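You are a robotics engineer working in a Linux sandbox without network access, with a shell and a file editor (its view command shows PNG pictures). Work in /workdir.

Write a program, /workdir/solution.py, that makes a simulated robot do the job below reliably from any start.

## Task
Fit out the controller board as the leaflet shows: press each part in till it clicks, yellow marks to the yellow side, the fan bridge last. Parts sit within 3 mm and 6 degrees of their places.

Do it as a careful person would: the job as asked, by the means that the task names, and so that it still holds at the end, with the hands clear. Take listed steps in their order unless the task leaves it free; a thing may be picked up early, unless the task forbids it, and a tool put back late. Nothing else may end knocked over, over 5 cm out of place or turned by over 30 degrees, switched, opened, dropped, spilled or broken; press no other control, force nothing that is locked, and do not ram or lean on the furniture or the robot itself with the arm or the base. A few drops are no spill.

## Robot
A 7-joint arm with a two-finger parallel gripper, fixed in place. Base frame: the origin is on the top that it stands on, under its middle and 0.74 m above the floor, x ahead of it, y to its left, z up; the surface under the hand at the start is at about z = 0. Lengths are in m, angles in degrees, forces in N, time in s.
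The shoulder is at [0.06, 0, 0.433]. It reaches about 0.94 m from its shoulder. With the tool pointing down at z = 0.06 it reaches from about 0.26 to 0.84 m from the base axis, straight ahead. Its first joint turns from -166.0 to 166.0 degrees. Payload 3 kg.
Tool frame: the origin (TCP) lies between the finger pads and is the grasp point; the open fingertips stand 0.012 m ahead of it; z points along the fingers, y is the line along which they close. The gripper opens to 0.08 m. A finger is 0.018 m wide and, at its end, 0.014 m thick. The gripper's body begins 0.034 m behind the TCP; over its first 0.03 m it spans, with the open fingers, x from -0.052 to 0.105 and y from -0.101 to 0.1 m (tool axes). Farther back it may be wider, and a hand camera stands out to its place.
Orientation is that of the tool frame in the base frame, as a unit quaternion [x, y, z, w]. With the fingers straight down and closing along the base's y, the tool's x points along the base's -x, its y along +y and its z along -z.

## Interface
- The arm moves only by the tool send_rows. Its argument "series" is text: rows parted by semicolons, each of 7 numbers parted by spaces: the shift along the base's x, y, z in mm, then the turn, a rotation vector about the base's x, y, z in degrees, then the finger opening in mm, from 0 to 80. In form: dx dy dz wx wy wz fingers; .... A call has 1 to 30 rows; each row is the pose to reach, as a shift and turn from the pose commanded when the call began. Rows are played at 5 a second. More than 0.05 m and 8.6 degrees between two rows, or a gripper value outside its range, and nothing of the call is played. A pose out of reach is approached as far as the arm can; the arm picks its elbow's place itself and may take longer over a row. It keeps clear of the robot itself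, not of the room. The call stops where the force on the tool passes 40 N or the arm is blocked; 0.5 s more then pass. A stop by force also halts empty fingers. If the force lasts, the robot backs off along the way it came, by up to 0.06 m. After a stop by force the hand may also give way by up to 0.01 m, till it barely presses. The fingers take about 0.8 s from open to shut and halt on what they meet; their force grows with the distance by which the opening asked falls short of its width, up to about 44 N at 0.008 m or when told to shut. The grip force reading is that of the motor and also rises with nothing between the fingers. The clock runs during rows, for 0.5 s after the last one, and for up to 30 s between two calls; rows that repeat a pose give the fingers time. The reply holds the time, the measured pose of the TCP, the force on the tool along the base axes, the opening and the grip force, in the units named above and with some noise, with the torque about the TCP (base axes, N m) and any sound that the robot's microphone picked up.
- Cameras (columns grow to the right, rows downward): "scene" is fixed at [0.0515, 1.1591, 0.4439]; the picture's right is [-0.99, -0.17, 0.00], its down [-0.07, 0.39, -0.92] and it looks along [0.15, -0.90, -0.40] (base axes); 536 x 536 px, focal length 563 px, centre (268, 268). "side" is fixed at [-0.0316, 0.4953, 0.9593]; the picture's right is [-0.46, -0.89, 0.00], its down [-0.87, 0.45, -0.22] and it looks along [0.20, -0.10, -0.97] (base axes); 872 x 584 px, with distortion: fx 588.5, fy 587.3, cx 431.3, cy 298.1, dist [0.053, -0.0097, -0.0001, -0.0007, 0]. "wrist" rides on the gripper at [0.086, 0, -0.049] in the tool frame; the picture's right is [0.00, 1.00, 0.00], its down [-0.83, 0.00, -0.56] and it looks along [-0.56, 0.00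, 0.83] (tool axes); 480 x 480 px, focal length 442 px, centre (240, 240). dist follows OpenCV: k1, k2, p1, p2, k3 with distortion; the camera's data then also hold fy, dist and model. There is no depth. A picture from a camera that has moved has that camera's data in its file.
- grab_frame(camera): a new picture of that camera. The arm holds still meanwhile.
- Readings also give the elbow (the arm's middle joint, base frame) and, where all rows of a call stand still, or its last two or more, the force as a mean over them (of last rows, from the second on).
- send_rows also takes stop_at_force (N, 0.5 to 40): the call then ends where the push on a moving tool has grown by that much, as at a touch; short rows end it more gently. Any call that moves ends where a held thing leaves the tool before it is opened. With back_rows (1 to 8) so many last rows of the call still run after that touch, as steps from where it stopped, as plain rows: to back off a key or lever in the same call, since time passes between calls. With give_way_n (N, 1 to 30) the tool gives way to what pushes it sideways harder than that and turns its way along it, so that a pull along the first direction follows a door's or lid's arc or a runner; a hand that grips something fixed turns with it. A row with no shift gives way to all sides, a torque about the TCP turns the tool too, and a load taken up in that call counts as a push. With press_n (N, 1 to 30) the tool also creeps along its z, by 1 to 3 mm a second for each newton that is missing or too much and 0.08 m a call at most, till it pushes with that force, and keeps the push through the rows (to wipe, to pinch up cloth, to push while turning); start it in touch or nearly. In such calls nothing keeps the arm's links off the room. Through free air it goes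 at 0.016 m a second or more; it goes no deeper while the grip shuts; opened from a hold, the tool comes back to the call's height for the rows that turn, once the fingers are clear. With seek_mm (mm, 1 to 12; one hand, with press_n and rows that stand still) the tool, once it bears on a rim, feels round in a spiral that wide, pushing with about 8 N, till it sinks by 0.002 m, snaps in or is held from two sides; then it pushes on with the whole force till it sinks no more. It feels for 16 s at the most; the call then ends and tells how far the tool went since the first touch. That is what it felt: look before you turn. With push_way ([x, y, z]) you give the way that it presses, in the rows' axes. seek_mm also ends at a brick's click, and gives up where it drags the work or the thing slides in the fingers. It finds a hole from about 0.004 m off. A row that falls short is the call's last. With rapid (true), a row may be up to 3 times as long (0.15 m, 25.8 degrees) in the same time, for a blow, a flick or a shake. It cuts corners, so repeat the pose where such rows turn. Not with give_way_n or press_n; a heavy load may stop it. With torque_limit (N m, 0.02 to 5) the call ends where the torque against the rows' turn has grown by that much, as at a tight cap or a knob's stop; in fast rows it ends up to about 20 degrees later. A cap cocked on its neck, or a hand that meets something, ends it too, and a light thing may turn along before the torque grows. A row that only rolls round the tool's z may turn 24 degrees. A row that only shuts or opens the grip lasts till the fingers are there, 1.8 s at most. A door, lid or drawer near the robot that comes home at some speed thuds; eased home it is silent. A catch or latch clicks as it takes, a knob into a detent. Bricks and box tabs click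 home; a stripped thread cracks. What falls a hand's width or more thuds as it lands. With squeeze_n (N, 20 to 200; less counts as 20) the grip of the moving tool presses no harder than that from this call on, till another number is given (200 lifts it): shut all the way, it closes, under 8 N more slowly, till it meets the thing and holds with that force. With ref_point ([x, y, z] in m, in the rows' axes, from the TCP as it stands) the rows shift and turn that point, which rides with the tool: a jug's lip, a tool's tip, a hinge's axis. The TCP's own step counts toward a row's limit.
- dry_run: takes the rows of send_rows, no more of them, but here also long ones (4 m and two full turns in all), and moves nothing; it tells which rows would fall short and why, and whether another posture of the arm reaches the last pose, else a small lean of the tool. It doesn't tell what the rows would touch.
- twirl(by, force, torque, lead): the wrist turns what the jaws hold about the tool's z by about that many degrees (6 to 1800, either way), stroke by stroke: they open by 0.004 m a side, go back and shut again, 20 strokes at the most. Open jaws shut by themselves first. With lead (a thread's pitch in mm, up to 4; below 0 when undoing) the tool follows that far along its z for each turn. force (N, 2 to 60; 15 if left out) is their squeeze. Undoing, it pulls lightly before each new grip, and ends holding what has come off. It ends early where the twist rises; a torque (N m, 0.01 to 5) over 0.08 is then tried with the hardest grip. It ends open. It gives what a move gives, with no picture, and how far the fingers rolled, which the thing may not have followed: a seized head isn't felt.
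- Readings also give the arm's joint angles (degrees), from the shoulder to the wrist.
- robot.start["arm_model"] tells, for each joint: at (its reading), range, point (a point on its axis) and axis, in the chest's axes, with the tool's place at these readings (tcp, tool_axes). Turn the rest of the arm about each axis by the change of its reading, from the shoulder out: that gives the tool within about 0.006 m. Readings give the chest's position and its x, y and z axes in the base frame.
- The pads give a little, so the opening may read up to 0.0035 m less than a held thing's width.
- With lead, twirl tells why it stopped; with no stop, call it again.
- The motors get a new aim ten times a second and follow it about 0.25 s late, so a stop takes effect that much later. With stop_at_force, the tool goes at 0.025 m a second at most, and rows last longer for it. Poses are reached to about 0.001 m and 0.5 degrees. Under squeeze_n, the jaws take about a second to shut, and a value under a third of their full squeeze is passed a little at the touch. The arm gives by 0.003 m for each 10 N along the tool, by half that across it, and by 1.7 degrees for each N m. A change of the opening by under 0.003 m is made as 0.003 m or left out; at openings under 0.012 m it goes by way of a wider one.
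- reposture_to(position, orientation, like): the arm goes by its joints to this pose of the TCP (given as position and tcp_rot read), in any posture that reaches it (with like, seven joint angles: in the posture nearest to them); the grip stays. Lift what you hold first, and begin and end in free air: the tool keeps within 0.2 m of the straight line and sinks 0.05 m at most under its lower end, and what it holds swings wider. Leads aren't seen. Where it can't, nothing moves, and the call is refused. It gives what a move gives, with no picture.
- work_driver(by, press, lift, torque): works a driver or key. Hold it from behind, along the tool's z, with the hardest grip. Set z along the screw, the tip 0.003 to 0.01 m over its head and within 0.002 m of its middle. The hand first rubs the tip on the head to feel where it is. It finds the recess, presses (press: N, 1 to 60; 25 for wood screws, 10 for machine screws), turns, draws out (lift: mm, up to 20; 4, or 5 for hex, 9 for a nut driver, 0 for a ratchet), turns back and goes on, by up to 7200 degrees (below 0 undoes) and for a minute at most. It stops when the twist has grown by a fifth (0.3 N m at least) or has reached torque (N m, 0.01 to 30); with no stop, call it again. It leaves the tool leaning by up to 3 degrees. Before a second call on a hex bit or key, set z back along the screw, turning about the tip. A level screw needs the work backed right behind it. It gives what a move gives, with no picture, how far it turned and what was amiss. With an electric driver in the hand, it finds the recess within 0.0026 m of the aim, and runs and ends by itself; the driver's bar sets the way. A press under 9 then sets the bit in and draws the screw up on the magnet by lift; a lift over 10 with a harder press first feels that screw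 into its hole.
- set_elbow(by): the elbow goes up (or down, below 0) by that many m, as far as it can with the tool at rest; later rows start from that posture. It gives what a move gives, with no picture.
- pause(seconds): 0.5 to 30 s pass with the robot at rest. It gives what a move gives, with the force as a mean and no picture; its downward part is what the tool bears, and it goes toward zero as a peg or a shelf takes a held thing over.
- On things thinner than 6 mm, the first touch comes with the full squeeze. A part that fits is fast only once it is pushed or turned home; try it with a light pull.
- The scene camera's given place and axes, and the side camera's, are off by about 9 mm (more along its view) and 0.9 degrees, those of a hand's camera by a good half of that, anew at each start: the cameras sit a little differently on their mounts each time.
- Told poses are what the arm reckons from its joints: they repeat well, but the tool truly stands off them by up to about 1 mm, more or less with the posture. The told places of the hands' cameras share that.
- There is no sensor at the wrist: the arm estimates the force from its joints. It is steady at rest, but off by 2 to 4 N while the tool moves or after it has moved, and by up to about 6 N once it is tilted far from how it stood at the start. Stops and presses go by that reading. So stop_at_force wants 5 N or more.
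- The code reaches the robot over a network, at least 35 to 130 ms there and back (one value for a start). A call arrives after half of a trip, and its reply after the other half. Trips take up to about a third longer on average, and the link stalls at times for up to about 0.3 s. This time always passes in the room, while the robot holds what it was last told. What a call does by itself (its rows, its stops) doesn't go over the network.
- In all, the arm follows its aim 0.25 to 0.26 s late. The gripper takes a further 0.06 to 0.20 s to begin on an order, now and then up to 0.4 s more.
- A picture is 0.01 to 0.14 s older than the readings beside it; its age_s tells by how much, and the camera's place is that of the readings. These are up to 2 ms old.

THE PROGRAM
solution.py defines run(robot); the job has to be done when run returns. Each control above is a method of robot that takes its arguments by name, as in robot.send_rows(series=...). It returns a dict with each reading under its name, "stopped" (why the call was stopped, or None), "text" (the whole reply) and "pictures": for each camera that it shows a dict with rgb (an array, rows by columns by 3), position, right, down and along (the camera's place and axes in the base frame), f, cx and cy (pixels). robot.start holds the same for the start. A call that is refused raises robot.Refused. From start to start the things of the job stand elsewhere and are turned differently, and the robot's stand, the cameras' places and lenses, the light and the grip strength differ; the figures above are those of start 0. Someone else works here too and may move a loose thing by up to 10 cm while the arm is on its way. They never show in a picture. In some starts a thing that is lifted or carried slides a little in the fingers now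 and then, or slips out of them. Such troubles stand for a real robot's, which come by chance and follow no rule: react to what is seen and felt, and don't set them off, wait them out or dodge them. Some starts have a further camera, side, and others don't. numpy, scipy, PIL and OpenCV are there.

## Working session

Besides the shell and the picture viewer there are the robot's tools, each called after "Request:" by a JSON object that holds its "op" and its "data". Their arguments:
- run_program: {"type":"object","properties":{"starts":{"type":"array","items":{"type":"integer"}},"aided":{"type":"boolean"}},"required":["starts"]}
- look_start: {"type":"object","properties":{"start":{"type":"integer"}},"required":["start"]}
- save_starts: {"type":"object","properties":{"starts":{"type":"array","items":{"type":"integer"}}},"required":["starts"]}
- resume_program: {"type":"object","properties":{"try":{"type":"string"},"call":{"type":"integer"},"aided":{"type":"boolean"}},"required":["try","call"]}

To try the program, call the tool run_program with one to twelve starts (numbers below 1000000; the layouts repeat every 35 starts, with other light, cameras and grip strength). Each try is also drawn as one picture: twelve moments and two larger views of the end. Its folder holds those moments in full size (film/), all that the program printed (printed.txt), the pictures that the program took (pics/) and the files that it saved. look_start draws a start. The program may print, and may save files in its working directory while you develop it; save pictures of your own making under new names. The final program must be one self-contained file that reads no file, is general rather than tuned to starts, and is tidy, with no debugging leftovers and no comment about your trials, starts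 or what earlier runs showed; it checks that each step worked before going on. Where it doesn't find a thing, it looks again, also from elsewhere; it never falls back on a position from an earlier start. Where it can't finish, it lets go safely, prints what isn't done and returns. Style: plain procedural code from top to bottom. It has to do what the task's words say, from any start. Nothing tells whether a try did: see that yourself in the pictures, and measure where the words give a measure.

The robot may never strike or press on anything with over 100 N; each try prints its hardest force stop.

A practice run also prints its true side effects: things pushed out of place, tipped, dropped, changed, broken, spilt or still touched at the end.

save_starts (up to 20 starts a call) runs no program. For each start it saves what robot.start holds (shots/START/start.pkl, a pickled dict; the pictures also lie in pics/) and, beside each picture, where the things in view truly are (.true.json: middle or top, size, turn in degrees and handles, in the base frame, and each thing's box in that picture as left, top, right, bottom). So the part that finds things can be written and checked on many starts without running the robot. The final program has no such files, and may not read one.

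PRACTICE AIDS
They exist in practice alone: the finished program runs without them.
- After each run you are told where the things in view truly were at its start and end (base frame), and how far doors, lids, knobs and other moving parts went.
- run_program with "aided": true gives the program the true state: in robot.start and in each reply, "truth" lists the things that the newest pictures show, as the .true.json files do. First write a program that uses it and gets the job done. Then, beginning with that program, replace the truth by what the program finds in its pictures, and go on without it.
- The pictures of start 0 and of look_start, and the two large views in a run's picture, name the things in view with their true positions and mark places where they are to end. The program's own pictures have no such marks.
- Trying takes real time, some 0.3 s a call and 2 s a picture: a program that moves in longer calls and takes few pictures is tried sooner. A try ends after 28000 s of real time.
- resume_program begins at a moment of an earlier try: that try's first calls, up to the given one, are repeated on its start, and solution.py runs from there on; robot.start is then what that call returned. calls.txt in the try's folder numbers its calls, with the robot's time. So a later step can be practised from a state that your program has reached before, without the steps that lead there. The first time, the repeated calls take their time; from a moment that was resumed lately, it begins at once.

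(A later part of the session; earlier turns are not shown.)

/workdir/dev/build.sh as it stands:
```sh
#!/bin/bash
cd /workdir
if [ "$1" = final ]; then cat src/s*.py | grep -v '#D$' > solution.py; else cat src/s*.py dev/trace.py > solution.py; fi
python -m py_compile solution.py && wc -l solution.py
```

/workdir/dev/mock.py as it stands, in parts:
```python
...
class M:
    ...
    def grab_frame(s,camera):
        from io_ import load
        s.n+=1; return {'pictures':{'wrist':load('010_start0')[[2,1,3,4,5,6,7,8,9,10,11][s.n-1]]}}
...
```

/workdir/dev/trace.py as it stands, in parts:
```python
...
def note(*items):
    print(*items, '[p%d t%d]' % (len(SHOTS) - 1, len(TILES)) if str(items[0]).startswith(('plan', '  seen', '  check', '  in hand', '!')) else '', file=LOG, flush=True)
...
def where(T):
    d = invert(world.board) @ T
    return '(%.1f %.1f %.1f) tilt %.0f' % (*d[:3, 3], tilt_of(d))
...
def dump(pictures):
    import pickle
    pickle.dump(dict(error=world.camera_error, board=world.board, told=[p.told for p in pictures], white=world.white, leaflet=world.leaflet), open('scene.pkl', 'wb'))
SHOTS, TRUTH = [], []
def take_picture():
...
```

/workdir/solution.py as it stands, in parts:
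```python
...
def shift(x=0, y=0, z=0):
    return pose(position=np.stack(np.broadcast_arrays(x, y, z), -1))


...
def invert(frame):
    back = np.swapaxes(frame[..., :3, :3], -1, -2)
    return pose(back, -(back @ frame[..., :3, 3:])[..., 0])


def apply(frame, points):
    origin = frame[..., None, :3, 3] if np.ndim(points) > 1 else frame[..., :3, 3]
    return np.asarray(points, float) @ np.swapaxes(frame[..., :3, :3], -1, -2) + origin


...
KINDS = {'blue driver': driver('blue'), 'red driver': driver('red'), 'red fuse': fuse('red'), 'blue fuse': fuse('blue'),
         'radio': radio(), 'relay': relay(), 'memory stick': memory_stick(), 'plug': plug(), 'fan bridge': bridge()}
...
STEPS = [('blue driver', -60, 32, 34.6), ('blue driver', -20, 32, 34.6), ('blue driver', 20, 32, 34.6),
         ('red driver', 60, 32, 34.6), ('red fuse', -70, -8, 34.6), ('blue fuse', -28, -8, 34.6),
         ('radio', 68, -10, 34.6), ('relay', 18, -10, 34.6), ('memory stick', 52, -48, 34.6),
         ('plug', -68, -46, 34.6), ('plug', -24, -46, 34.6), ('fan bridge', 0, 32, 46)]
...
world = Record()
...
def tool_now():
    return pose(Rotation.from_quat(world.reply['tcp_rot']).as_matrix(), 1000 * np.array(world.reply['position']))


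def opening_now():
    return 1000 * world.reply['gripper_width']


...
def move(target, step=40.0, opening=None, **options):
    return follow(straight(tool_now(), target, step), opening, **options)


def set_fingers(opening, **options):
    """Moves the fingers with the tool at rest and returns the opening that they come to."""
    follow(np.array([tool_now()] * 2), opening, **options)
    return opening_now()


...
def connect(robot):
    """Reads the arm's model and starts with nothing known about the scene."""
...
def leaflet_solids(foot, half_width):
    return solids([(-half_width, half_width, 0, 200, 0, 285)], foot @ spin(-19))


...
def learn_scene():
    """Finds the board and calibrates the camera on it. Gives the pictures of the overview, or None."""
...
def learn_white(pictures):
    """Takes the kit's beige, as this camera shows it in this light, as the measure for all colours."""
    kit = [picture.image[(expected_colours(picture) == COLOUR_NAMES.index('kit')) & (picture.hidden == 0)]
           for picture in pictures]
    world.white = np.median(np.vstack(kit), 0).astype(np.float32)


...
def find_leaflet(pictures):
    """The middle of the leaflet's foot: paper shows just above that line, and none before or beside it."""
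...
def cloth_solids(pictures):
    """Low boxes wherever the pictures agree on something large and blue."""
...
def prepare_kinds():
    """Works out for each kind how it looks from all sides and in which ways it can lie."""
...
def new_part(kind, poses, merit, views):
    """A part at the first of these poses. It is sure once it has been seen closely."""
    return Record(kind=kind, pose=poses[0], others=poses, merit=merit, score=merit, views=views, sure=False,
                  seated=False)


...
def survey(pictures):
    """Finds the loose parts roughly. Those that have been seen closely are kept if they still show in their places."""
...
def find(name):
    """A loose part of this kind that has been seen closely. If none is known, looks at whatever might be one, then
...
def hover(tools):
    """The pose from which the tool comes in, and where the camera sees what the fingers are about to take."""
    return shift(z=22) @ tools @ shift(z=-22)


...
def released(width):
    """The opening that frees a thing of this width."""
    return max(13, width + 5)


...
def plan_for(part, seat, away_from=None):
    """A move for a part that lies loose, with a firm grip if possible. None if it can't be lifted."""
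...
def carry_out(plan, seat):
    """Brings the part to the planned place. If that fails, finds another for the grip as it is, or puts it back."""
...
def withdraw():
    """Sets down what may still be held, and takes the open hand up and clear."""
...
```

View /workdir/runs/041_start306/film.png

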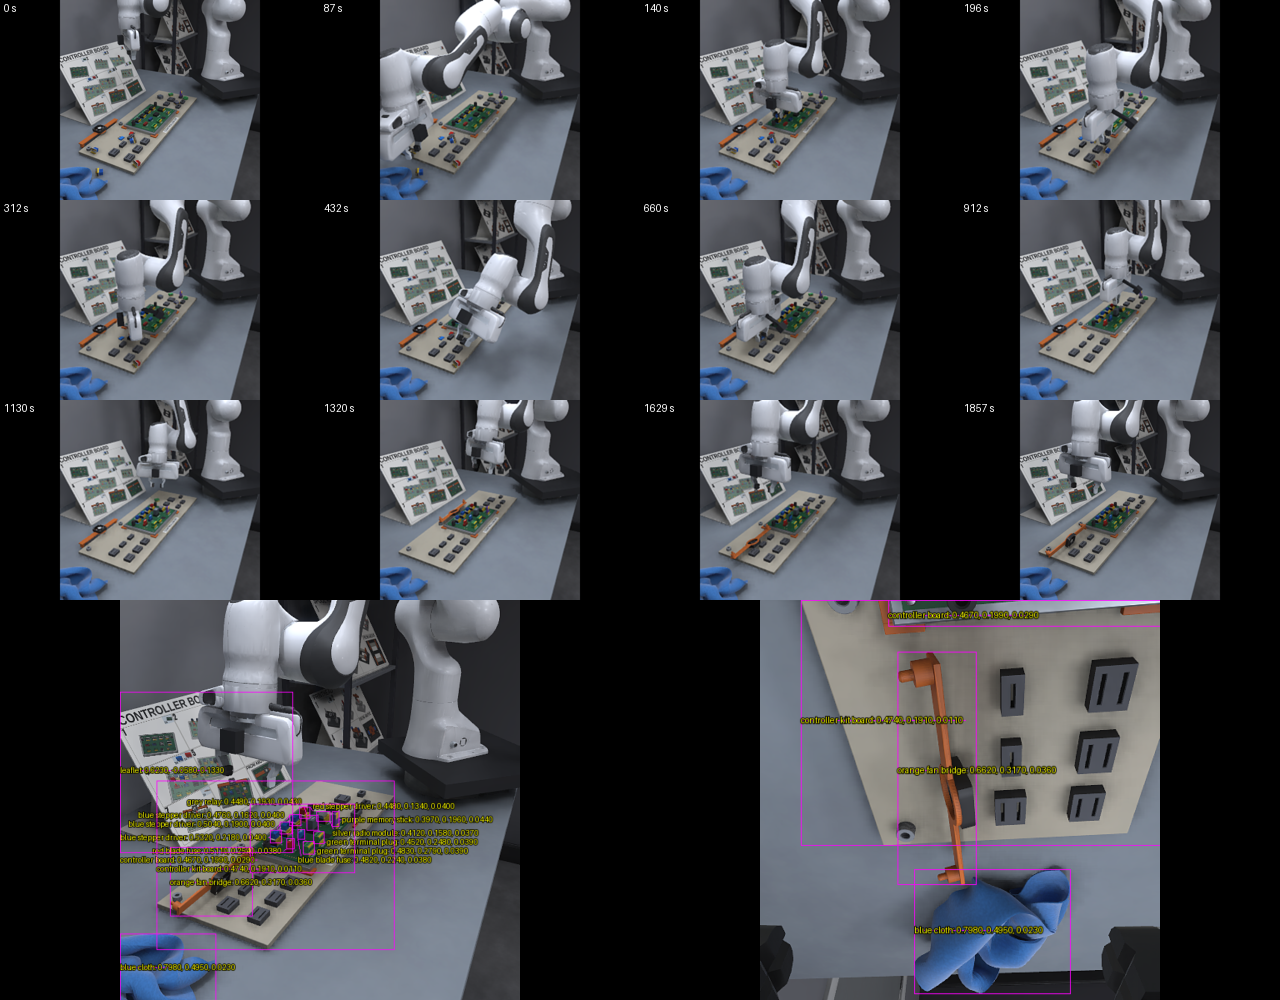

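```bash
cd /workdir; cat dev/pics.py; ls runs/041_start306/pics/*_wrist.png | wc -l; grep grab_frame runs/041_start306/calls.txt | awk '{printf "%d:%s(%s) ", NR, $1, $2}' | cut -c1-4000 | tr ' ' '\n' | tail -70 | tr '\n' ' '; ls runs/041_start306/pics/ | tail -8
```

```text
from lib import *
kinds()
run=sys.argv[1]; restore(run,int(sys.argv[2])); ims=[]
for i in sys.argv[2:]:
    p=picture_of(run,int(i)); ims.append(text(cv2.resize(bgr(p),(400,400)),'p'+i))
sheet(ims,4)
161
93:648(1050.8) 94:651(1054.3) 95:654(1061.3) 96:666(1076.1) 97:685(1105.0) 98:689(1111.1) 99:691(1114.1) 100:693(1116.5) 101:695(1118.4) 102:697(1121.7) 103:700(1125.1) 104:706(1138.2) 105:716(1154.9) 106:723(1164.3) 107:726(1167.3) 108:729(1174.3) 109:741(1191.1) 110:758(1217.5) 111:760(1219.5) 112:763(1231.6) 113:774(1248.1) 114:776(1250.2) 115:778(1254.1) 116:782(1264.0) 117:794(1282.2) 118:816(1318.0) 119:818(1320.1) 120:821(1326.9) 121:838(1356.0) 122:840(1358.0) 123:843(1365.7) 124:860(1394.5) 125:862(1396.5) 126:865(1403.0) 127:882(1431.5) 128:884(1433.6) 129:887(1439.9) 130:904(1469.4) 131:906(1471.4) 132:909(1479.0) 133:926(1507.6) 134:928(1509.6) 135:931(1517.4) 136:948(1546.6) 137:950(1548.7) 138:953(1555.8) 139:970(1584.1) 140:972(1586.2) 141:975(1593.6) 142:992(1622.1) 143:994(1624.2) 144:997(1631.4) 145:1014(1660.5) 146:1016(1662.6) 147:1019(1670.5) 148:1036(1699.1) 149:1038(1701.2) 150:1041(1708.8) 151:1058(1737.5) 152:1060(1739.7) 153:1063(1747.4) 154:1080(1776.1) 155:1082(1778.1) 156:1085(1785.5) 157:1102(1814.1) 158:1104(1816.3) 159:1107(1823.6) 160:1124(1851.9) 161:1126(1854.0)  965_wrist.json
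965_wrist.png
982_wrist.json
982_wrist.png
984_wrist.json
984_wrist.png
987_wrist.json
987_wrist.png
```

```bash
cd /workdir; cat > dev/raw.py <<'EOF'
import sys,glob,os,cv2,numpy as np
run=sys.argv[1]; F=sorted(glob.glob(f'/workdir/runs/{run}/pics/*_wrist.png'),key=lambda f:int(os.path.basename(f).split('_')[0]))
idx=[]
for a in sys.argv[2:]:
    idx+=list(range(int(a.split('-')[0]),int(a.split('-')[-1])+1))
ims=[]
for i in idx:
    im=cv2.resize(cv2.imread(F[i]),(300,300)); cv2.putText(im,str(i),(2,14),0,0.5,(0,0,0),3); cv2.putText(im,str(i),(2,14),0,0.5,(255,255,255),1); ims.append(im)
c=5; ims+=[ims[0]*0]*(-len(ims)%c)
cv2.imwrite('/workdir/pics/a.png',np.vstack([np.hstack(ims[i:i+c]) for i in range(0,len(ims),c)]))
EOF
python dev/raw.py 041_start306 109-128; sed -n 757,845p runs/041_start306/calls.txt | awk '{printf "%s:%s:%s ", $1,$2,substr($4,1,4)}'
```

```text
757:1217.4:repo 758:1217.5:grab 759:1219.5:repo 760:1219.5:grab 761:1226.7:send 762:1231.4:repo 763:1231.6:grab 764:1234.2:send 765:1234.9:send 766:1235.7:send 767:1236.4:send 768:1238.3:send 769:1240.7:send 770:1241.8:repo 771:1244.4:repo 772:1246.3:send 773:1248.0:repo 774:1248.1:grab 775:1250.2:repo 776:1250.2:grab 777:1254.0:repo 778:1254.1:grab 779:1260.5:send 780:1262.2:repo 781:1263.9:repo 782:1264.0:grab 783:1266.4:send 784:1267.2:send 785:1268.0:send 786:1268.7:send 787:1270.4:send 788:1272.7:send 789:1275.7:repo 790:1279.9:repo 791:1280.6:send 792:1281.4:send 793:1282.2:send 794:1282.2:grab 795:1283.4:send 796:1284.2:send 797:1285.0:send 798:1294.4:send 799:1295.6:send 800:1297.2:send 801:1298.6:send 802:1300.1:repo 803:1301.1:send 804:1301.9:send 805:1302.6:send 806:1305.2:send 807:1306.3:send 808:1308.0:repo 809:1309.0:send 810:1309.8:send 811:1310.5:send 812:1313.1:send 813:1314.3:send 814:1316.2:send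 815:1317.9:repo 816:1318.0:grab 817:1320.0:repo 818:1320.1:grab 819:1324.7:send 820:1326.9:repo 821:1326.9:grab 822:1329.5:send 823:1330.2:send 824:1331.0:send 825:1331.8:send 826:1333.5:send 827:1335.9:send 828:1337.7:repo 829:1342.4:repo 830:1344.2:repo 831:1345.6:send 832:1348.4:send 833:1349.6:send 834:1350.9:send 835:1352.5:send 836:1354.2:repo 837:1355.9:repo 838:1356.0:grab 839:1358.0:repo 840:1358.0:grab 841:1363.3:send 842:1365.6:repo 843:1365.7:grab 844:1368.1:send 845:1368.9:send 
```

View /workdir/pics/a.png

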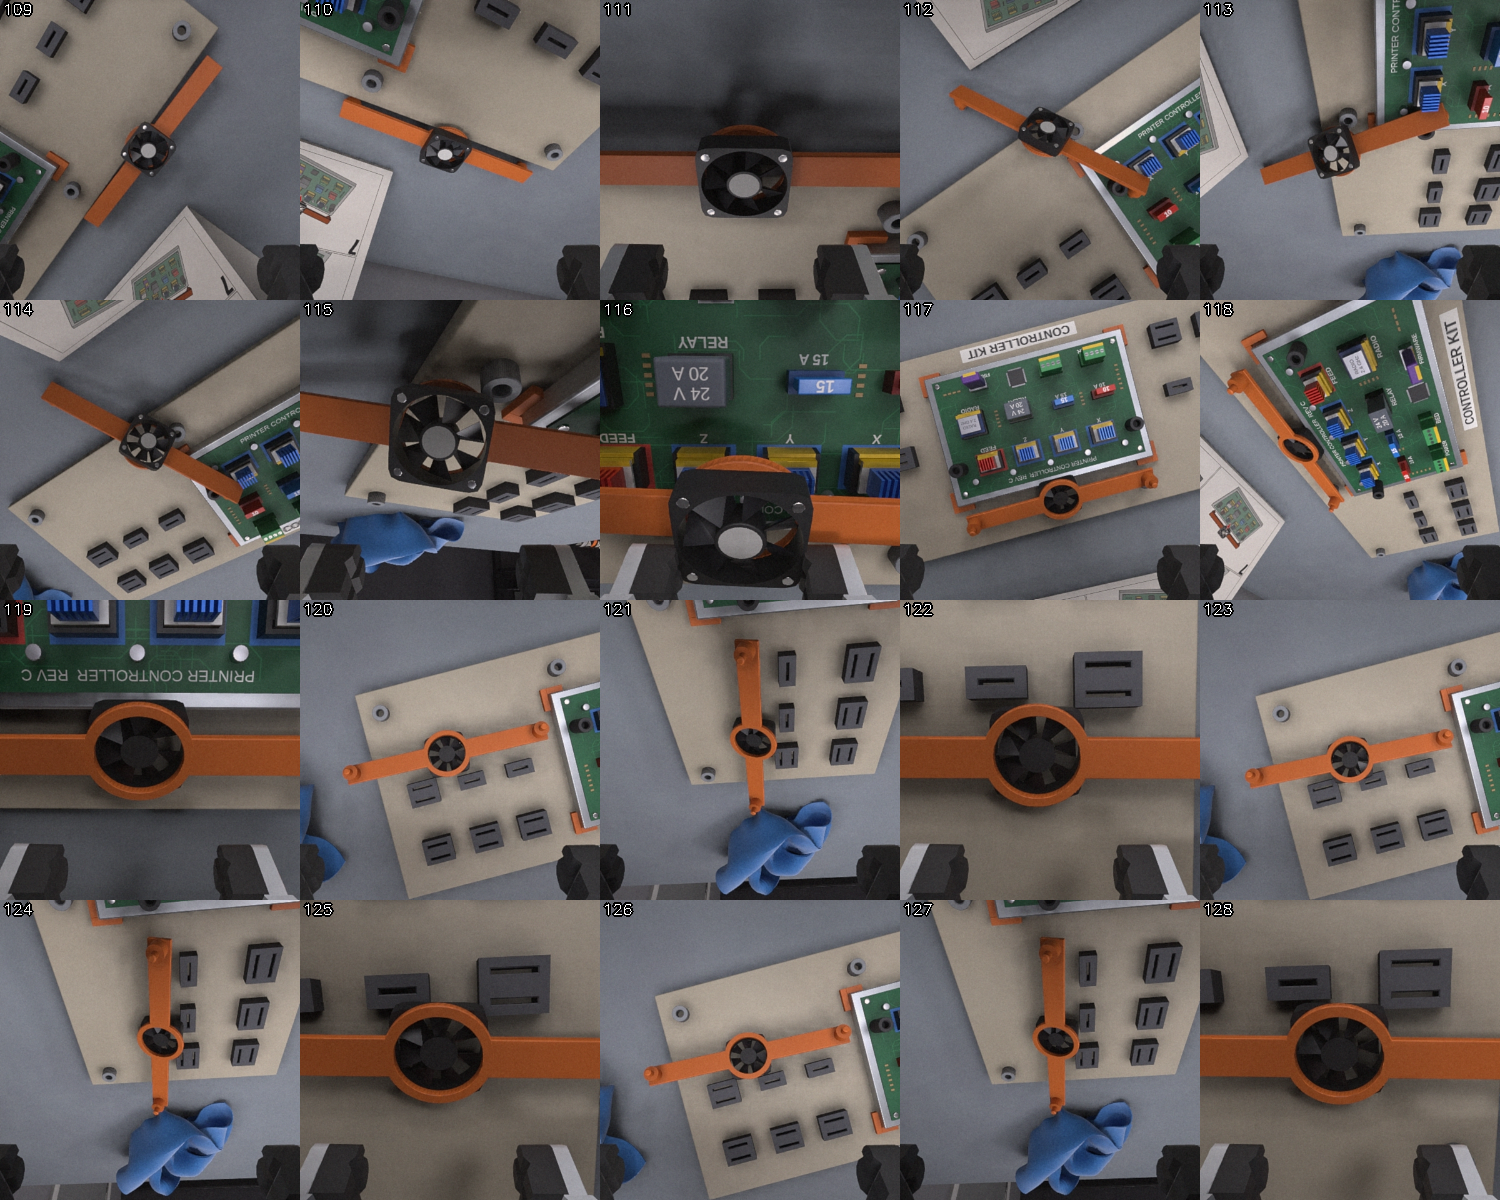

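```bash
cd /workdir; dev/build.sh; python dev/raw.py 041_start306 111 115 116 152-160; grep -h -A12 "plan fan bridge" runs/03[58]_*/log.txt runs/040_*/log.txt | grep -E "plan fan|in hand|sought|grip " | cut -c1-130 | paste - - - - | awk '{$1=$1};1' | cut -c1-300 | tail -42
```

```text
1981 solution.py
plan fan bridge seat w40 o50 c3.1 pick -0 place +0 at (0.0 32.0 46.0) tilt 0 t=1179 [p95 t105] grip 39.2 of 40.0 room 22.9 off [-0.2 0.8 0.4] in hand [-0.2 -0. -0.3] [ 0.4 0.4 -0.3] q 0.11 [p97 t106] sought to [-0.1 -0.1 -0.7] of 8.0 clicks 1 width 39.2
plan fan bridge seat w40 o50 c3.1 pick +0 place +0 at (0.0 32.0 46.0) tilt 0 t=1250 [p107 t115] grip 39.1 of 40.0 room 22.9 off [-0.8 -1.4 0.3] in hand [ 0.2 -0. 0.3] [-0.3 -0.5 0.2] q 0.22 [p109 t116] sought to [ 0.3 -0.4 -0. ] of 8.0 clicks 1 width 39.1
plan fan bridge seat w40 o50 c3.1 pick +0 place +0 at (0.0 32.0 46.0) tilt 0 t=1360 [p112 t114] grip 39.1 of 40.0 room 22.9 off [ 0.6 0.2 -0.1] in hand [-0.2 -0.1 -0.2] [-0. -0.2 -0. ] q 0.27 [p114 t115] sought to [0.3 1.5 0. ] of 8.0 clicks 1 width 39.1
plan fan bridge seat w40 o50 c3.1 pick -0 place +0 at (0.0 32.0 46.0) tilt 0 t=1154 [p102 t108] grip 39.1 of 40.0 room 22.9 off [0.1 0.4 0.2] in hand [0.3 0. 0.4] [-0.3 -0.5 0.2] q 0.20 [p104 t109] sought to [-0.2 0.4 0.7] of 8.0 clicks 1 width 39.1
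plan fan bridge seat w40 o50 c3.1 pick +0 place +0 at (-0.0 32.0 46.0) tilt 0 t=1346 [p115 t117] grip 38.9 of 40.0 room 22.9 off [ 0.8 -0.6 -0.1] in hand [-0.3 0. -0.3] [-0. 0.1 0. ] q 0.16 [p117 t118] sought to [ 0. 1.6 -1. ] of 8.0 clicks 1 width 38.9
plan fan bridge seat w40 o50 c3.1 pick +0 place +0 at (0.0 32.0 46.0) tilt 0 t=1380 [p114 t122] grip 39.1 of 40.0 room 22.9 off [-0.1 -0.1 -0.3] in hand [-0. -0.1 -0. ] [ 0. -0.6 -0.1] q 0.22 [p116 t123] sought to [-0.2 -1.3 -0.1] of 8.0 clicks 1 width 39.1
plan fan bridge seat w40 o50 c3.4 pick -0 place +0 at (0.0 32.0 46.0) tilt 0 t=4037 [p584 t865] grip 39.2 of 40.0 room 22.9 off [ 0.6 -0.7 1.4] in hand [0. 0. 0.] [ 0.2 0.1 -0.2] q 0.08 [p586 t866] sought to [3. 0.1 4.2] of 8.0 clicks 0 width 39.1
plan fan bridge seat w40 o50 c3.5 pick +19 place +0 at (0.0 32.0 46.0) tilt 0 t=4108 [p589 t873] grip 39.1 of 40.0 room 23.5 off [-0.3 0.5 1. ] in hand [ 0. -0. 0.] [ 0.1 0. -0.1] q 0.08 [p591 t874] sought to [ 1. 10.8 4.9] of 8.0 clicks 0 width 39.2
plan fan bridge seat w40 o50 c13.6 pick +29 place -21 at (0.0 32.0 46.0) tilt 0 t=4175 [p593 t878] plan fan bridge seat w40 o50 c5.8 pick +52 place +0 at (0.0 32.0 46.0) tilt 0 t=4188 [p596 t881] ! no grip [-2.7 3.2 10.2] [p597 t882] plan fan bridge seat w40 o50 c5.0 pick +59 place +0 at (0.0 32.0 4
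grip 39.1 of 40.0 room 15.1 off [ 0.6 -0.6 0.5] in hand [-0.1 -0. -0. ] [ 0.2 0.2 -0.2] q 0.27 [p602 t888] sought to [-2.2 -3.5 2.4] of 8.0 clicks 0 width 39.2 plan fan bridge seat w40 o50 c3.5 pick +19 place +0 at (0.0 32.0 46.0) tilt 0 t=4318 [p605 t895]
grip 39.1 of 40.0 room 23.8 off [-0.1 -0.6 0.6] in hand [ 0. -0. 0.1] [ 0. 0.3 -0. ] q 0.07 [p607 t896] sought to [1. 2.5 5.4] of 8.0 clicks 0 width 39.1 plan fan bridge seat w40 o50 c3.1 pick -0 place +0 at (0.0 32.0 46.0) tilt 0 t=4394 [p609 t900]
grip 39.2 of 40.0 room 22.9 off [1. 0.7 1.4] in hand [ 0.1 -0. 0.1] [ 0.3 0. -0.2] q 0.10 [p611 t901] sought to [-1.1 -0.1 0.7] of 8.0 clicks 0 width 39.1 plan fan bridge seat w40 o50 c3.1 pick -0 place +0 at (-0.0 32.0 46.0) tilt 0 t=1187 [p100 t106]
grip 39.2 of 40.0 room 22.9 off [-0.2 0.3 -0. ] in hand [-0.1 -0.1 -0. ] [ 0.1 0.1 -0. ] q 0.29 [p102 t107] sought to [0.3 0.3 0. ] of 8.0 clicks 1 width 39.2 plan fan bridge seat w40 o50 c3.1 pick -0 place +0 at (0.0 32.0 46.0) tilt 0 t=1303 [p104 t108]
grip 39.1 of 40.0 room 22.9 off [-1. -0.7 -0.2] in hand [-0.2 0. -0.2] [ 0.2 0.1 -0.1] q 0.14 [p106 t109] sought to [-0.3 -0.5 -0.6] of 8.0 clicks 1 width 39.1 plan fan bridge seat w40 o50 c3.1 pick +0 place +0 at (0.0 32.0 46.0) tilt 0 t=1335 [p107 t119]
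grip 39.0 of 40.0 room 22.9 off [ 0.2 -1.6 -0.5] in hand [-0.3 0. -0.4] [ 0.1 0.4 -0. ] q 0.23 [p109 t120] sought to [-0.6 -0.9 1.1] of 8.0 clicks 0 width 39.0 plan fan bridge seat w40 o50 c3.1 pick +0 place +0 at (0.0 32.0 46.0) tilt 0 t=1452 [p111 t124]
grip 39.0 of 40.0 room 22.9 off [ 0.1 -0. 0. ] in hand [-0.2 -0. -0.2] [ 0. -0.1 0. ] q 0.22 [p113 t125] sought to [-0. -0. 0.4] of 8.0 clicks 1 width 39.0 plan fan bridge seat w40 o50 c3.1 pick +0 place +0 at (0.0 32.0 46.0) tilt 0 t=1230 [p102 t104]
grip 39.0 of 40.0 room 22.9 off [-0.1 0.1 0.1] in hand [-0.4 0. -0.5] [ 0.2 0.5 -0.1] q 0.18 [p104 t105] sought to [ 0.3 0.3 -0.4] of 8.0 clicks 1 width 39.0 plan fan bridge seat w40 o50 c3.1 pick +0 place +0 at (-0.0 32.0 46.0) tilt 0 t=1301 [p112 t114]
grip 38.9 of 40.0 room 22.9 off [ 0.2 0. -0.2] in hand [-0.3 0. -0.4] [ 0.3 -0.3 -0.2] q 0.22 [p114 t115] sought to [ 0.2 0.5 -0.2] of 8.0 clicks 1 width 38.9 plan fan bridge seat w40 o50 c3.1 pick +0 place +0 at (0.0 32.0 46.0) tilt 0 t=1204 [p94 t97]
grip 39.3 of 40.0 room 22.9 off [-0.1 -0.1 -0.1] in hand [-0.3 -0. -0.3] [-0. -0.1 0.1] q 0.17 [p96 t98] sought to [-0. -0.8 -0.2] of 8.0 clicks 1 width 39.3 plan fan bridge seat w40 o50 c3.1 pick -0 place +0 at (-0.0 32.0 46.0) tilt 0 t=1211 [p101 t105]
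grip 38.9 of 40.0 room 22.9 off [-0.5 -0.1 -0. ] in hand [-0.2 0.1 -0.2] [ 0.1 -0.2 -0. ] q 0.27 [p103 t106] sought to [ 0.2 -0.5 0. ] of 8.0 clicks 1 width 38.9 plan fan bridge seat w40 o50 c3.1 pick +0 place +0 at (0.0 32.0 46.0) tilt 0 t=1091 [p98 t115]
grip 39.1 of 40.0 room 22.9 off [0.4 0.6 0.2] in hand [ 0.1 -0.1 0.2] [-0.1 0.3 0.1] q 0.22 [p100 t116] sought to [ 0.4 -1.3 -0.1] of 8.0 clicks 1 width 39.1 plan fan bridge seat w40 o50 c3.1 pick +0 place +0 at (0.0 32.0 46.0) tilt 0 t=1472 [p116 t120]
grip 39.4 of 40.0 room 22.9 off [ 0.2 -0. 1. ] in hand [-0. 0.1 -0. ] [-0.1 -0.2 0.1] q 0.10 [p118 t121] sought to [-0.3 -0.1 -0.9] of 8.0 clicks 1 width 39.1 plan fan bridge seat w40 o50 c3.1 pick +0 place +0 at (0.0 32.0 46.0) tilt 0 t=1242 [p110 t114]
grip 38.9 of 40.0 room 22.9 off [-0.4 -0. -0.8] in hand [-0.2 -0.1 -0.3] [-0.2 -0.2 0.2] q 0.25 [p112 t115] sought to [-0.1 0.6 0. ] of 8.0 clicks 1 width 38.9 plan fan bridge seat w40 o50 c3.1 pick -0 place +0 at (-0.0 32.0 46.0) tilt 0 t=1375 [p115 t124]
grip 39.1 of 40.0 room 22.9 off [-0.2 0.2 0.5] in hand [-0.1 0. -0.2] [-0. 0.1 -0. ] q 0.21 [p117 t125] sought to [-0.6 -1.1 -0.1] of 8.0 clicks 1 width 39.1 plan fan bridge seat w40 o50 c5.6 pick +52 place -6 at (0.0 32.0 46.0) tilt 0 t=1285 [p111 t112]
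grip 39.1 of 40.0 room 24.8 off [-0.9 -0. 0.1] in hand [0.1 0. 0. ] [ 0.1 -0.1 -0.1] q 0.25 [p113 t113] sought to [-0.3 0.2 0.1] of 8.0 clicks 1 width 39.1 plan fan bridge seat w40 o50 c3.1 pick +0 place +0 at (0.0 32.0 46.0) tilt 0 t=1232 [p104 t108]
grip 39.1 of 40.0 room 22.9 off [0.4 0.3 0.2] in hand [-0.1 0.1 -0.1] [-0. -0.1 0. ] q 0.24 [p106 t109] sought to [ 0.2 0.9 -0.4] of 8.0 clicks 1 width 39.1 plan fan bridge seat w40 o50 c3.1 pick +0 place +0 at (0.0 32.0 46.0) tilt 0 t=1382 [p119 t129]
grip 39.1 of 40.0 room 22.9 off [ 0.3 0.1 -0.1] in hand [-0.2 0. -0.2] [-0.1 0.1 0.1] q 0.25 [p121 t130] sought to [-0.3 -0.7 -0.4] of 8.0 clicks 1 width 39.1 plan fan bridge seat w40 o50 c3.1 pick +0 place +0 at (0.0 32.0 46.0) tilt 0 t=1243 [p104 t108]
grip 39.0 of 40.0 room 22.9 off [-0.2 -0.1 0. ] in hand [-0.2 -0. -0.3] [ 0.3 0.4 -0.2] q 0.18 [p106 t109] sought to [ 0.2 1.3 -0.4] of 8.0 clicks 1 width 39.0 plan fan bridge lay w40 o50 c11.1 pick -12 place +62 at (206.3 51.5 37.7) tilt 106 t=1471 [p118 t113]
grip 38.9 of 40.0 room 1.9 off [ 0.4 -0.1 0.2] plan fan bridge seat w40 o50 c15.6 pick +64 place -42 at (0.0 32.0 46.0) tilt 0 t=1503 [p121 t116] grip 39.4 of 40.0 room 23.5 off [ 0.2 -0.1 0.2] in hand [0.1 0. 0.2] [-0.1 -0.2 0.1] q 0.26 [p123 t117]
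sought to [-0.4 0.3 1. ] of 8.0 clicks 1 width 39.4 plan fan bridge seat w40 o50 c3.1 pick -0 place +0 at (0.0 32.0 46.0) tilt 0 t=1175 [p101 t102] grip 39.1 of 40.0 room 22.9 off [ 0.2 0. -0.1] in hand [-0.2 0. -0.2] [ 0.1 -0.4 -0. ] q 0.17 [p103 t103]
sought to [ 0.1 1.2 -0. ] of 8.0 clicks 1 width 39.1 plan fan bridge seat w40 o50 c3.1 pick -0 place +0 at (0.0 32.0 46.0) tilt 0 t=1094 [p102 t113] grip 38.9 of 40.0 room 22.9 off [-0.5 -0.1 -0.2] in hand [0. 0. 0.] [-0. 0.1 0. ] q 0.18 [p104 t114]
sought to [-0.1 -0.4 -0.2] of 8.0 clicks 1 width 38.9 plan fan bridge seat w40 o50 c3.1 pick +0 place +0 at (0.0 32.0 46.0) tilt 0 t=965 [p85 t88] grip 39.1 of 40.0 room 22.9 off [ 0.3 -0.4 0.1] in hand [-0.2 -0. -0.2] [-0. -0.2 -0. ] q 0.15 [p87 t89]
sought to [ 0.1 -0.1 -0.3] of 8.0 clicks 1 width 39.1 plan fan bridge seat w40 o50 c3.1 pick +0 place +0 at (0.0 32.0 46.0) tilt 0 t=1232 [p103 t111] grip 38.9 of 40.0 room 22.9 off [-0.1 0. 0.1] in hand [-0.1 -0. -0.2] [-0.3 -0.6 0.2] q 0.23 [p105 t112]
sought to [-0.2 0.8 -0.1] of 8.0 clicks 1 width 39.1 plan fan bridge seat w40 o50 c3.1 pick -0 place +0 at (0.0 32.0 46.0) tilt 0 t=1237 [p105 t109] grip 39.2 of 40.0 room 22.9 off [ 0.2 -0. -0.5] in hand [-0.2 0. -0.3] [ 0.2 0.2 -0.1] q 0.16 [p107 t110]
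sought to [-0.3 -0.7 -0.1] of 8.0 clicks 1 width 39.2 plan fan bridge seat w40 o50 c3.1 pick +0 place +0 at (0.0 32.0 46.0) tilt 0 t=1468 [p122 t132] grip 39.0 of 40.0 room 22.9 off [-0.2 -0.1 -0.7] in hand [0. 0.1 0. ] [-0. -0.1 0. ] q 0.04 [p124 t133]
sought to [-0.2 0. 2.7] of 8.0 clicks 1 width 39.2 plan fan bridge seat w40 o50 c3.1 pick -0 place +0 at (0.0 32.0 46.0) tilt 0 t=1262 [p106 t116] grip 39.3 of 40.0 room 22.9 off [ 0.8 -0.1 -0.2] in hand [-0.1 -0. -0.1] [ 0.1 0.1 -0.1] q 0.23 [p108 t117]
sought to [ 0.1 -1. -0.3] of 8.0 clicks 1 width 39.3 plan fan bridge seat w40 o50 c3.1 pick -0 place +0 at (-0.0 32.0 46.0) tilt 0 t=1228 [p110 t111] grip 39.0 of 40.0 room 22.9 off [-0.7 -0.2 -0.5] in hand [-0.2 -0. -0.2] [ 0. 0. -0.] q 0.18 [p112 t112]
sought to [ 0.3 -0.9 -0.5] of 8.0 clicks 1 width 39.0 plan fan bridge lay w40 o50 c14.0 pick -12 place +62 at (206.3 51.5 37.7) tilt 106 t=1320 [p112 t107] grip 38.9 of 40.0 room 1.4 off [ 0.4 -0.3 0. ] plan fan bridge seat w40 o50 c15.6 pick +64 place -42 at (0.0 32.0 46.0) tilt 0 t=1358 [p115 t110
grip 39.2 of 40.0 room 22.8 off [-0.6 -0.9 0.2] in hand [0.5 0. 0.6] [-0.2 0.2 0.2] q 0.28 [p117 t111] sought to [-0. 0.7 0.4] of 8.0 clicks 1 width 39.2 plan fan bridge seat w40 o50 c3.1 pick -0 place +0 at (0.0 32.0 46.0) tilt 0 t=1338 [p116 t113]
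grip 39.1 of 40.0 room 22.9 off [0.2 0.3 0.4] in hand [-0.2 -0.1 -0.2] [-0.1 0.5 -0.1] q 0.26 [p118 t114] sought to [-0.1 -0.2 -0.1] of 8.0 clicks 1 width 39.1 plan fan bridge seat w40 o50 c3.1 pick -0 place +0 at (0.0 32.0 46.0) tilt 0 t=1096 [p100 t110]
grip 39.1 of 40.0 room 22.9 off [-0.1 -0.4 0.1] in hand [-0.3 0.1 -0.4] [-0. 0.2 0.1] q 0.19 [p102 t111] sought to [-0.2 0.2 -0.2] of 8.0 clicks 1 width 39.1 plan fan bridge seat w40 o50 c3.1 pick -0 place +0 at (0.0 32.0 46.0) tilt 0 t=1137 [p95 t97]
grip 39.1 of 40.0 room 22.9 off [ 0.1 0.2 -0.4] in hand [ 0.1 -0. 0.1] [-0. -0.3 0. ] q 0.24 [p97 t98] sought to [-0.3 1. -0.1] of 8.0 clicks 1 width 39.1
```

View /workdir/pics/a.png

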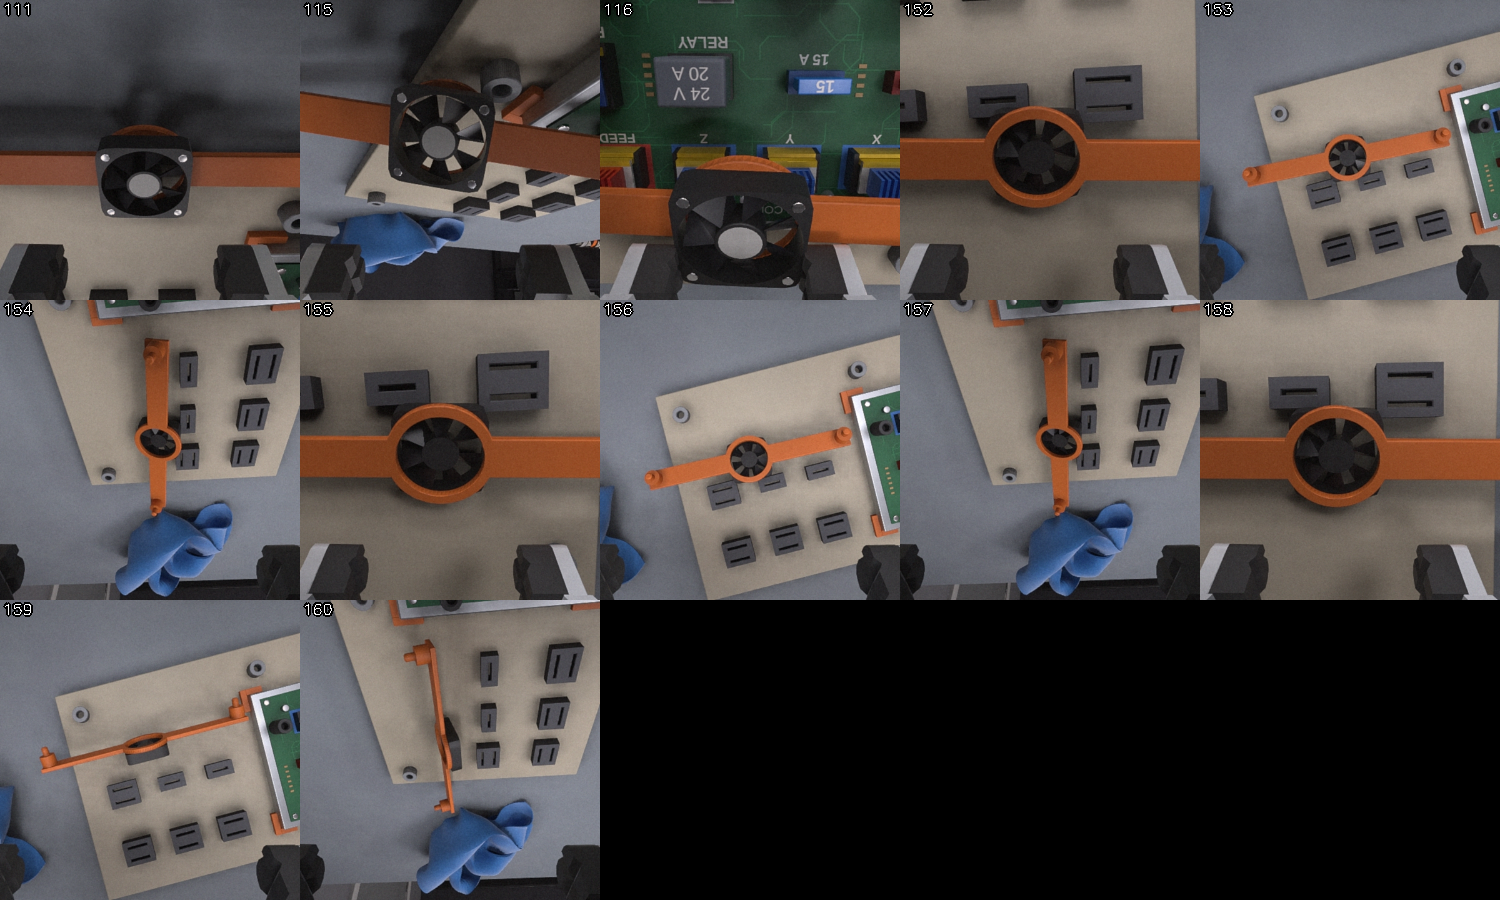

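Request:
{"op": "run_program", "data": {"starts": [306], "aided": true}}

```text
start 306: the program ran to its end; ended at 1317 s after 804 calls; force stops 0; side effects: none; picture: runs/042_start306/film.png
truly, at the start (base frame, m): blue stepper driver middle [0.712, 0.347, 0.019], turned -48.0 degrees; blue stepper driver middle [0.706, 0.442, 0.008], turned 85.0 degrees; blue stepper driver middle [0.577, 0.331, 0.019], turned 85.0 degrees; red stepper driver middle [0.595, 0.454, 0.019], turned -69.0 degrees; red blade fuse middle [0.57, 0.28, 0.015], turned 57.0 degrees; blue blade fuse middle [0.615, 0.295, 0.015], turned -140.0 degrees; grey relay middle [0.367, 0.002, 0.02], turned -156.0 degrees; silver radio module middle [0.311, 0.09, 0.02], turned -78.0 degrees; green terminal plug middle [0.303, -0.012, 0.019], turned -172.0 degrees; green terminal plug middle [0.25, 0.057, 0.019], turned -66.0 degrees; purple memory stick middle [0.264, 0.03, 0.031], turned -135.0 degrees; orange fan bridge middle [0.683, 0.229, 0.016], turned -137.0 degrees; leaflet middle [0.623, -0.058, 0.133], turned -137.0 degrees; controller board middle [0.467, 0.198, 0.029], turned -135.0 degrees; controller kit board middle [0.474, 0.191, 0.011], turned -135.0 degrees
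truly, at the end (base frame, m): blue stepper driver middle [0.504, 0.19, 0.04], turned -135.0 degrees; blue stepper driver middle [0.533, 0.218, 0.04], turned -135.0 degrees; blue stepper driver middle [0.476, 0.162, 0.04], turned -135.0 degrees; red stepper driver middle [0.448, 0.133, 0.04], turned -135.0 degrees; red blade fuse middle [0.512, 0.254, 0.038], turned -135.0 degrees; blue blade fuse middle [0.482, 0.224, 0.038], turned -135.0 degrees; grey relay middle [0.448, 0.193, 0.043], turned -135.0 degrees; silver radio module middle [0.413, 0.158, 0.037], turned -135.0 degrees; green terminal plug middle [0.483, 0.279, 0.038], turned -135.0 degrees; green terminal plug middle [0.452, 0.248, 0.038], turned -136.0 degrees; purple memory stick middle [0.397, 0.196, 0.044], turned -135.0 degrees; orange fan bridge middle [0.49, 0.176, 0.054], turned 45.0 degrees; controller board middle [0.468, 0.198, 0.029], turned -135.0 degrees; controller kit board middle [0.474, 0.191, 0.011], turned -135.0 degrees; leaflet middle [0.623, -0.058, 0.133], turned -137.0 degrees
All parts are fitted.
```

```bash
cd /workdir; cat > dev/exp_ins.py <<'EOF'


def _run(robot):
    connect(robot)
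    print(robot.start['text'][:900])
    p = take_picture()
    print([(t['name'][:12], t['centre'], t['yaw'], t['tilt'], t.get('foot_top_z')) for t in TRUTH if 'bridge' in t['name'] or 'controller b' in t['name']])
    for c in ('scene', 'side'):
        try: robot.grab_frame(camera=c)
        except Exception as e: print(e)
EOF
cat src/s*.py dev/trace.py dev/exp_ins.py > solution.py
```

```text
(no output)
```

Request:
{"op": "resume_program", "data": {"try": "041_start306", "call": 798, "aided": true}}

```text
start 306: the program ran to its end; ended at 1295 s after 3 calls; force stops 0; side effects: fan bridge is still touched; picture: runs/043_start306/film.png
truly, at the start (base frame, m): blue stepper driver middle [0.712, 0.347, 0.019], turned -48.0 degrees; blue stepper driver middle [0.706, 0.442, 0.008], turned 85.0 degrees; blue stepper driver middle [0.577, 0.331, 0.019], turned 85.0 degrees; red stepper driver middle [0.595, 0.454, 0.019], turned -69.0 degrees; red blade fuse middle [0.57, 0.28, 0.015], turned 57.0 degrees; blue blade fuse middle [0.615, 0.295, 0.015], turned -140.0 degrees; grey relay middle [0.367, 0.002, 0.02], turned -156.0 degrees; silver radio module middle [0.311, 0.09, 0.02], turned -78.0 degrees; green terminal plug middle [0.303, -0.012, 0.019], turned -172.0 degrees; green terminal plug middle [0.25, 0.057, 0.019], turned -66.0 degrees; purple memory stick middle [0.264, 0.03, 0.031], turned -135.0 degrees; orange fan bridge middle [0.683, 0.229, 0.016], turned -137.0 degrees; leaflet middle [0.623, -0.058, 0.133], turned -137.0 degrees; controller board middle [0.467, 0.198, 0.029], turned -135.0 degrees; controller kit board middle [0.474, 0.191, 0.011], turned -135.0 degrees
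truly, at the end (base frame, m): blue stepper driver middle [0.504, 0.19, 0.04], turned -135.0 degrees; blue stepper driver middle [0.532, 0.218, 0.04], turned -135.0 degrees; blue stepper driver middle [0.476, 0.162, 0.04], turned -135.0 degrees; red stepper driver middle [0.447, 0.134, 0.04], turned -135.0 degrees; red blade fuse middle [0.511, 0.254, 0.038], turned -135.0 degrees; blue blade fuse middle [0.482, 0.224, 0.038], turned -135.0 degrees; grey relay middle [0.448, 0.193, 0.043], turned -135.0 degrees; silver radio module middle [0.412, 0.158, 0.037], turned -135.0 degrees; green terminal plug middle [0.452, 0.248, 0.038], turned -135.0 degrees; green terminal plug middle [0.483, 0.279, 0.038], turned -136.0 degrees; purple memory stick middle [0.397, 0.196, 0.044], turned -135.0 degrees; orange fan bridge middle [0.496, 0.17, 0.056], turned 45.0 degrees; controller board middle [0.467, 0.199, 0.029], turned -135.0 degrees; controller kit board middle [0.474, 0.191, 0.011], turned -135.0 degrees; leaflet middle [0.623, -0.058, 0.133], turned -137.0 degrees; blue cloth middle [0.798, 0.495, 0.023], its own corners [[0.761, 0.566, 0.001], [0.686, 0.482, 0.007], [0.877, 0.465, 0.001], [0.831, 0.55, 0.018]], 21% lying open
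time_s: 1294.4
position: [0.5109, 0.1547, 0.0674]
tcp_rot: [0.38, 0.902, 0.101, -0.177]
ft_force: [0.2, -0.1, 1.4]
mean force: [1.46, -1.55, 16.94]
torque: [-0.12, -0.07, -0.04]
gripper_width: 0.0392
grip_force: 31.8
joint angles: [7.2, 37.4, 7.9, 127.8, 35.6, 29.7, 26.2]
elbow: [0.3129, 0.043, 0.6349]
joints allow a turn about the tool's z of: [110.0, -300.0]
the tool went since the first touch: [0.0094, -0.0093, -0.0142]
chest position: [0.0, 0.0002, 0.433]
chest axes: [[1.0, 0.0, 0.0], [0.0, 1.0, 0.0], [0.0, 0.0, 1.0]]
stopped in row 10: it sank and bears again, or is held from two sides; the commanded pose is now the measured one
[('orange fan b', [0.496, 0.17, 0.056], 45.0, 39, [0.029, 0.083]), ('controller b', [0.467, 0.199, 0.029], -135.0, 0, [0.012, 0.046])]
```

```bash
cd /workdir; cat > dev/exp_flip.py <<'EOF'


def truth_now(tag):
    take_picture()
    note('   T', tag, [(apply(invert(world.board), 1000 * np.array(t['centre'])).round(1), t['yaw'], t['tilt']) for t in TRUTH if 'bridge' in t['name']], 'F', world.reply['ft_force'])
def let_go():
    part = world.held
    truth_now('before release ' + where(tool_now() @ part.in_hand) + ' grip %s' % apply(invert(part.in_hand), (0, 0, 6)).round(1))
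    part.pose, part.sure, world.held = tool_now() @ part.in_hand, False, None
    set_fingers(released(opening_now() + 0.8))
    truth_now('released')
    away = hover(tool_now())
    if not move(away, 10):
        move(away, 10, stop_at_force=15)
    truth_now('away')
_lower = lower
def lower(depth, force, step=1.0):
    if world.held: truth_now('before lower ' + where(tool_now() @ world.held.in_hand))
    return _lower(depth, force, step)
def _run(robot):
    connect(robot); prepare_kinds()
    pictures = learn_scene()
    learn_white(pictures)
    foot = find_leaflet(pictures); world.leaflet = foot
    world.furniture[1] = leaflet_solids(foot @ shift(y=-3), 215)
    world.furniture.append(cloth_solids(pictures)); dump(pictures)
    for name, *seat in STEPS[:-1]:
        part = new_part(KINDS[name], (world.board @ shift(*seat))[None], 300, None); part.sure = part.seated = True
        world.parts.append(part)
    survey(pictures)
    seat = STEPS[-1][1:]
    for i in range(4):
        part = find('fan bridge'); plan = plan_for(part, seat)
        if not plan: break
        carry_out(plan, seat)
        world.laid = (world.laid + 1) * (plan.purpose == 'lay')
        if part.seated: break
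    withdraw()
EOF
cat src/s*.py dev/trace.py dev/exp_flip.py > solution.py
```

```text
(no output)
```

Request:
{"op": "resume_program", "data": {"try": "041_start306", "call": 840, "aided": true}}

```text
start 306: the program ran to its end; ended at 1530 s after 102 calls; force stops 0; side effects: none; picture: runs/044_start306/film.png
truly, at the start (base frame, m): blue stepper driver middle [0.712, 0.347, 0.019], turned -48.0 degrees; blue stepper driver middle [0.706, 0.442, 0.008], turned 85.0 degrees; blue stepper driver middle [0.577, 0.331, 0.019], turned 85.0 degrees; red stepper driver middle [0.595, 0.454, 0.019], turned -69.0 degrees; red blade fuse middle [0.57, 0.28, 0.015], turned 57.0 degrees; blue blade fuse middle [0.615, 0.295, 0.015], turned -140.0 degrees; grey relay middle [0.367, 0.002, 0.02], turned -156.0 degrees; silver radio module middle [0.311, 0.09, 0.02], turned -78.0 degrees; green terminal plug middle [0.303, -0.012, 0.019], turned -172.0 degrees; green terminal plug middle [0.25, 0.057, 0.019], turned -66.0 degrees; purple memory stick middle [0.264, 0.03, 0.031], turned -135.0 degrees; orange fan bridge middle [0.683, 0.229, 0.016], turned -137.0 degrees; leaflet middle [0.623, -0.058, 0.133], turned -137.0 degrees; controller board middle [0.467, 0.198, 0.029], turned -135.0 degrees; controller kit board middle [0.474, 0.191, 0.011], turned -135.0 degrees
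truly, at the end (base frame, m): blue stepper driver middle [0.504, 0.19, 0.04], turned -135.0 degrees; blue stepper driver middle [0.532, 0.218, 0.04], turned -135.0 degrees; blue stepper driver middle [0.476, 0.162, 0.04], turned -135.0 degrees; red stepper driver middle [0.447, 0.134, 0.04], turned -135.0 degrees; red blade fuse middle [0.511, 0.254, 0.038], turned -135.0 degrees; blue blade fuse middle [0.482, 0.224, 0.038], turned -135.0 degrees; grey relay middle [0.448, 0.193, 0.043], turned -135.0 degrees; silver radio module middle [0.412, 0.158, 0.037], turned -135.0 degrees; green terminal plug middle [0.452, 0.248, 0.039], turned -135.0 degrees; green terminal plug middle [0.483, 0.279, 0.039], turned -136.0 degrees; purple memory stick middle [0.397, 0.196, 0.044], turned -135.0 degrees; orange fan bridge middle [0.49, 0.176, 0.054], turned -135.0 degrees; controller board middle [0.467, 0.199, 0.029], turned -135.0 degrees; controller kit board middle [0.474, 0.191, 0.011], turned -135.0 degrees; leaflet middle [0.623, -0.058, 0.133], turned -137.0 degrees
```

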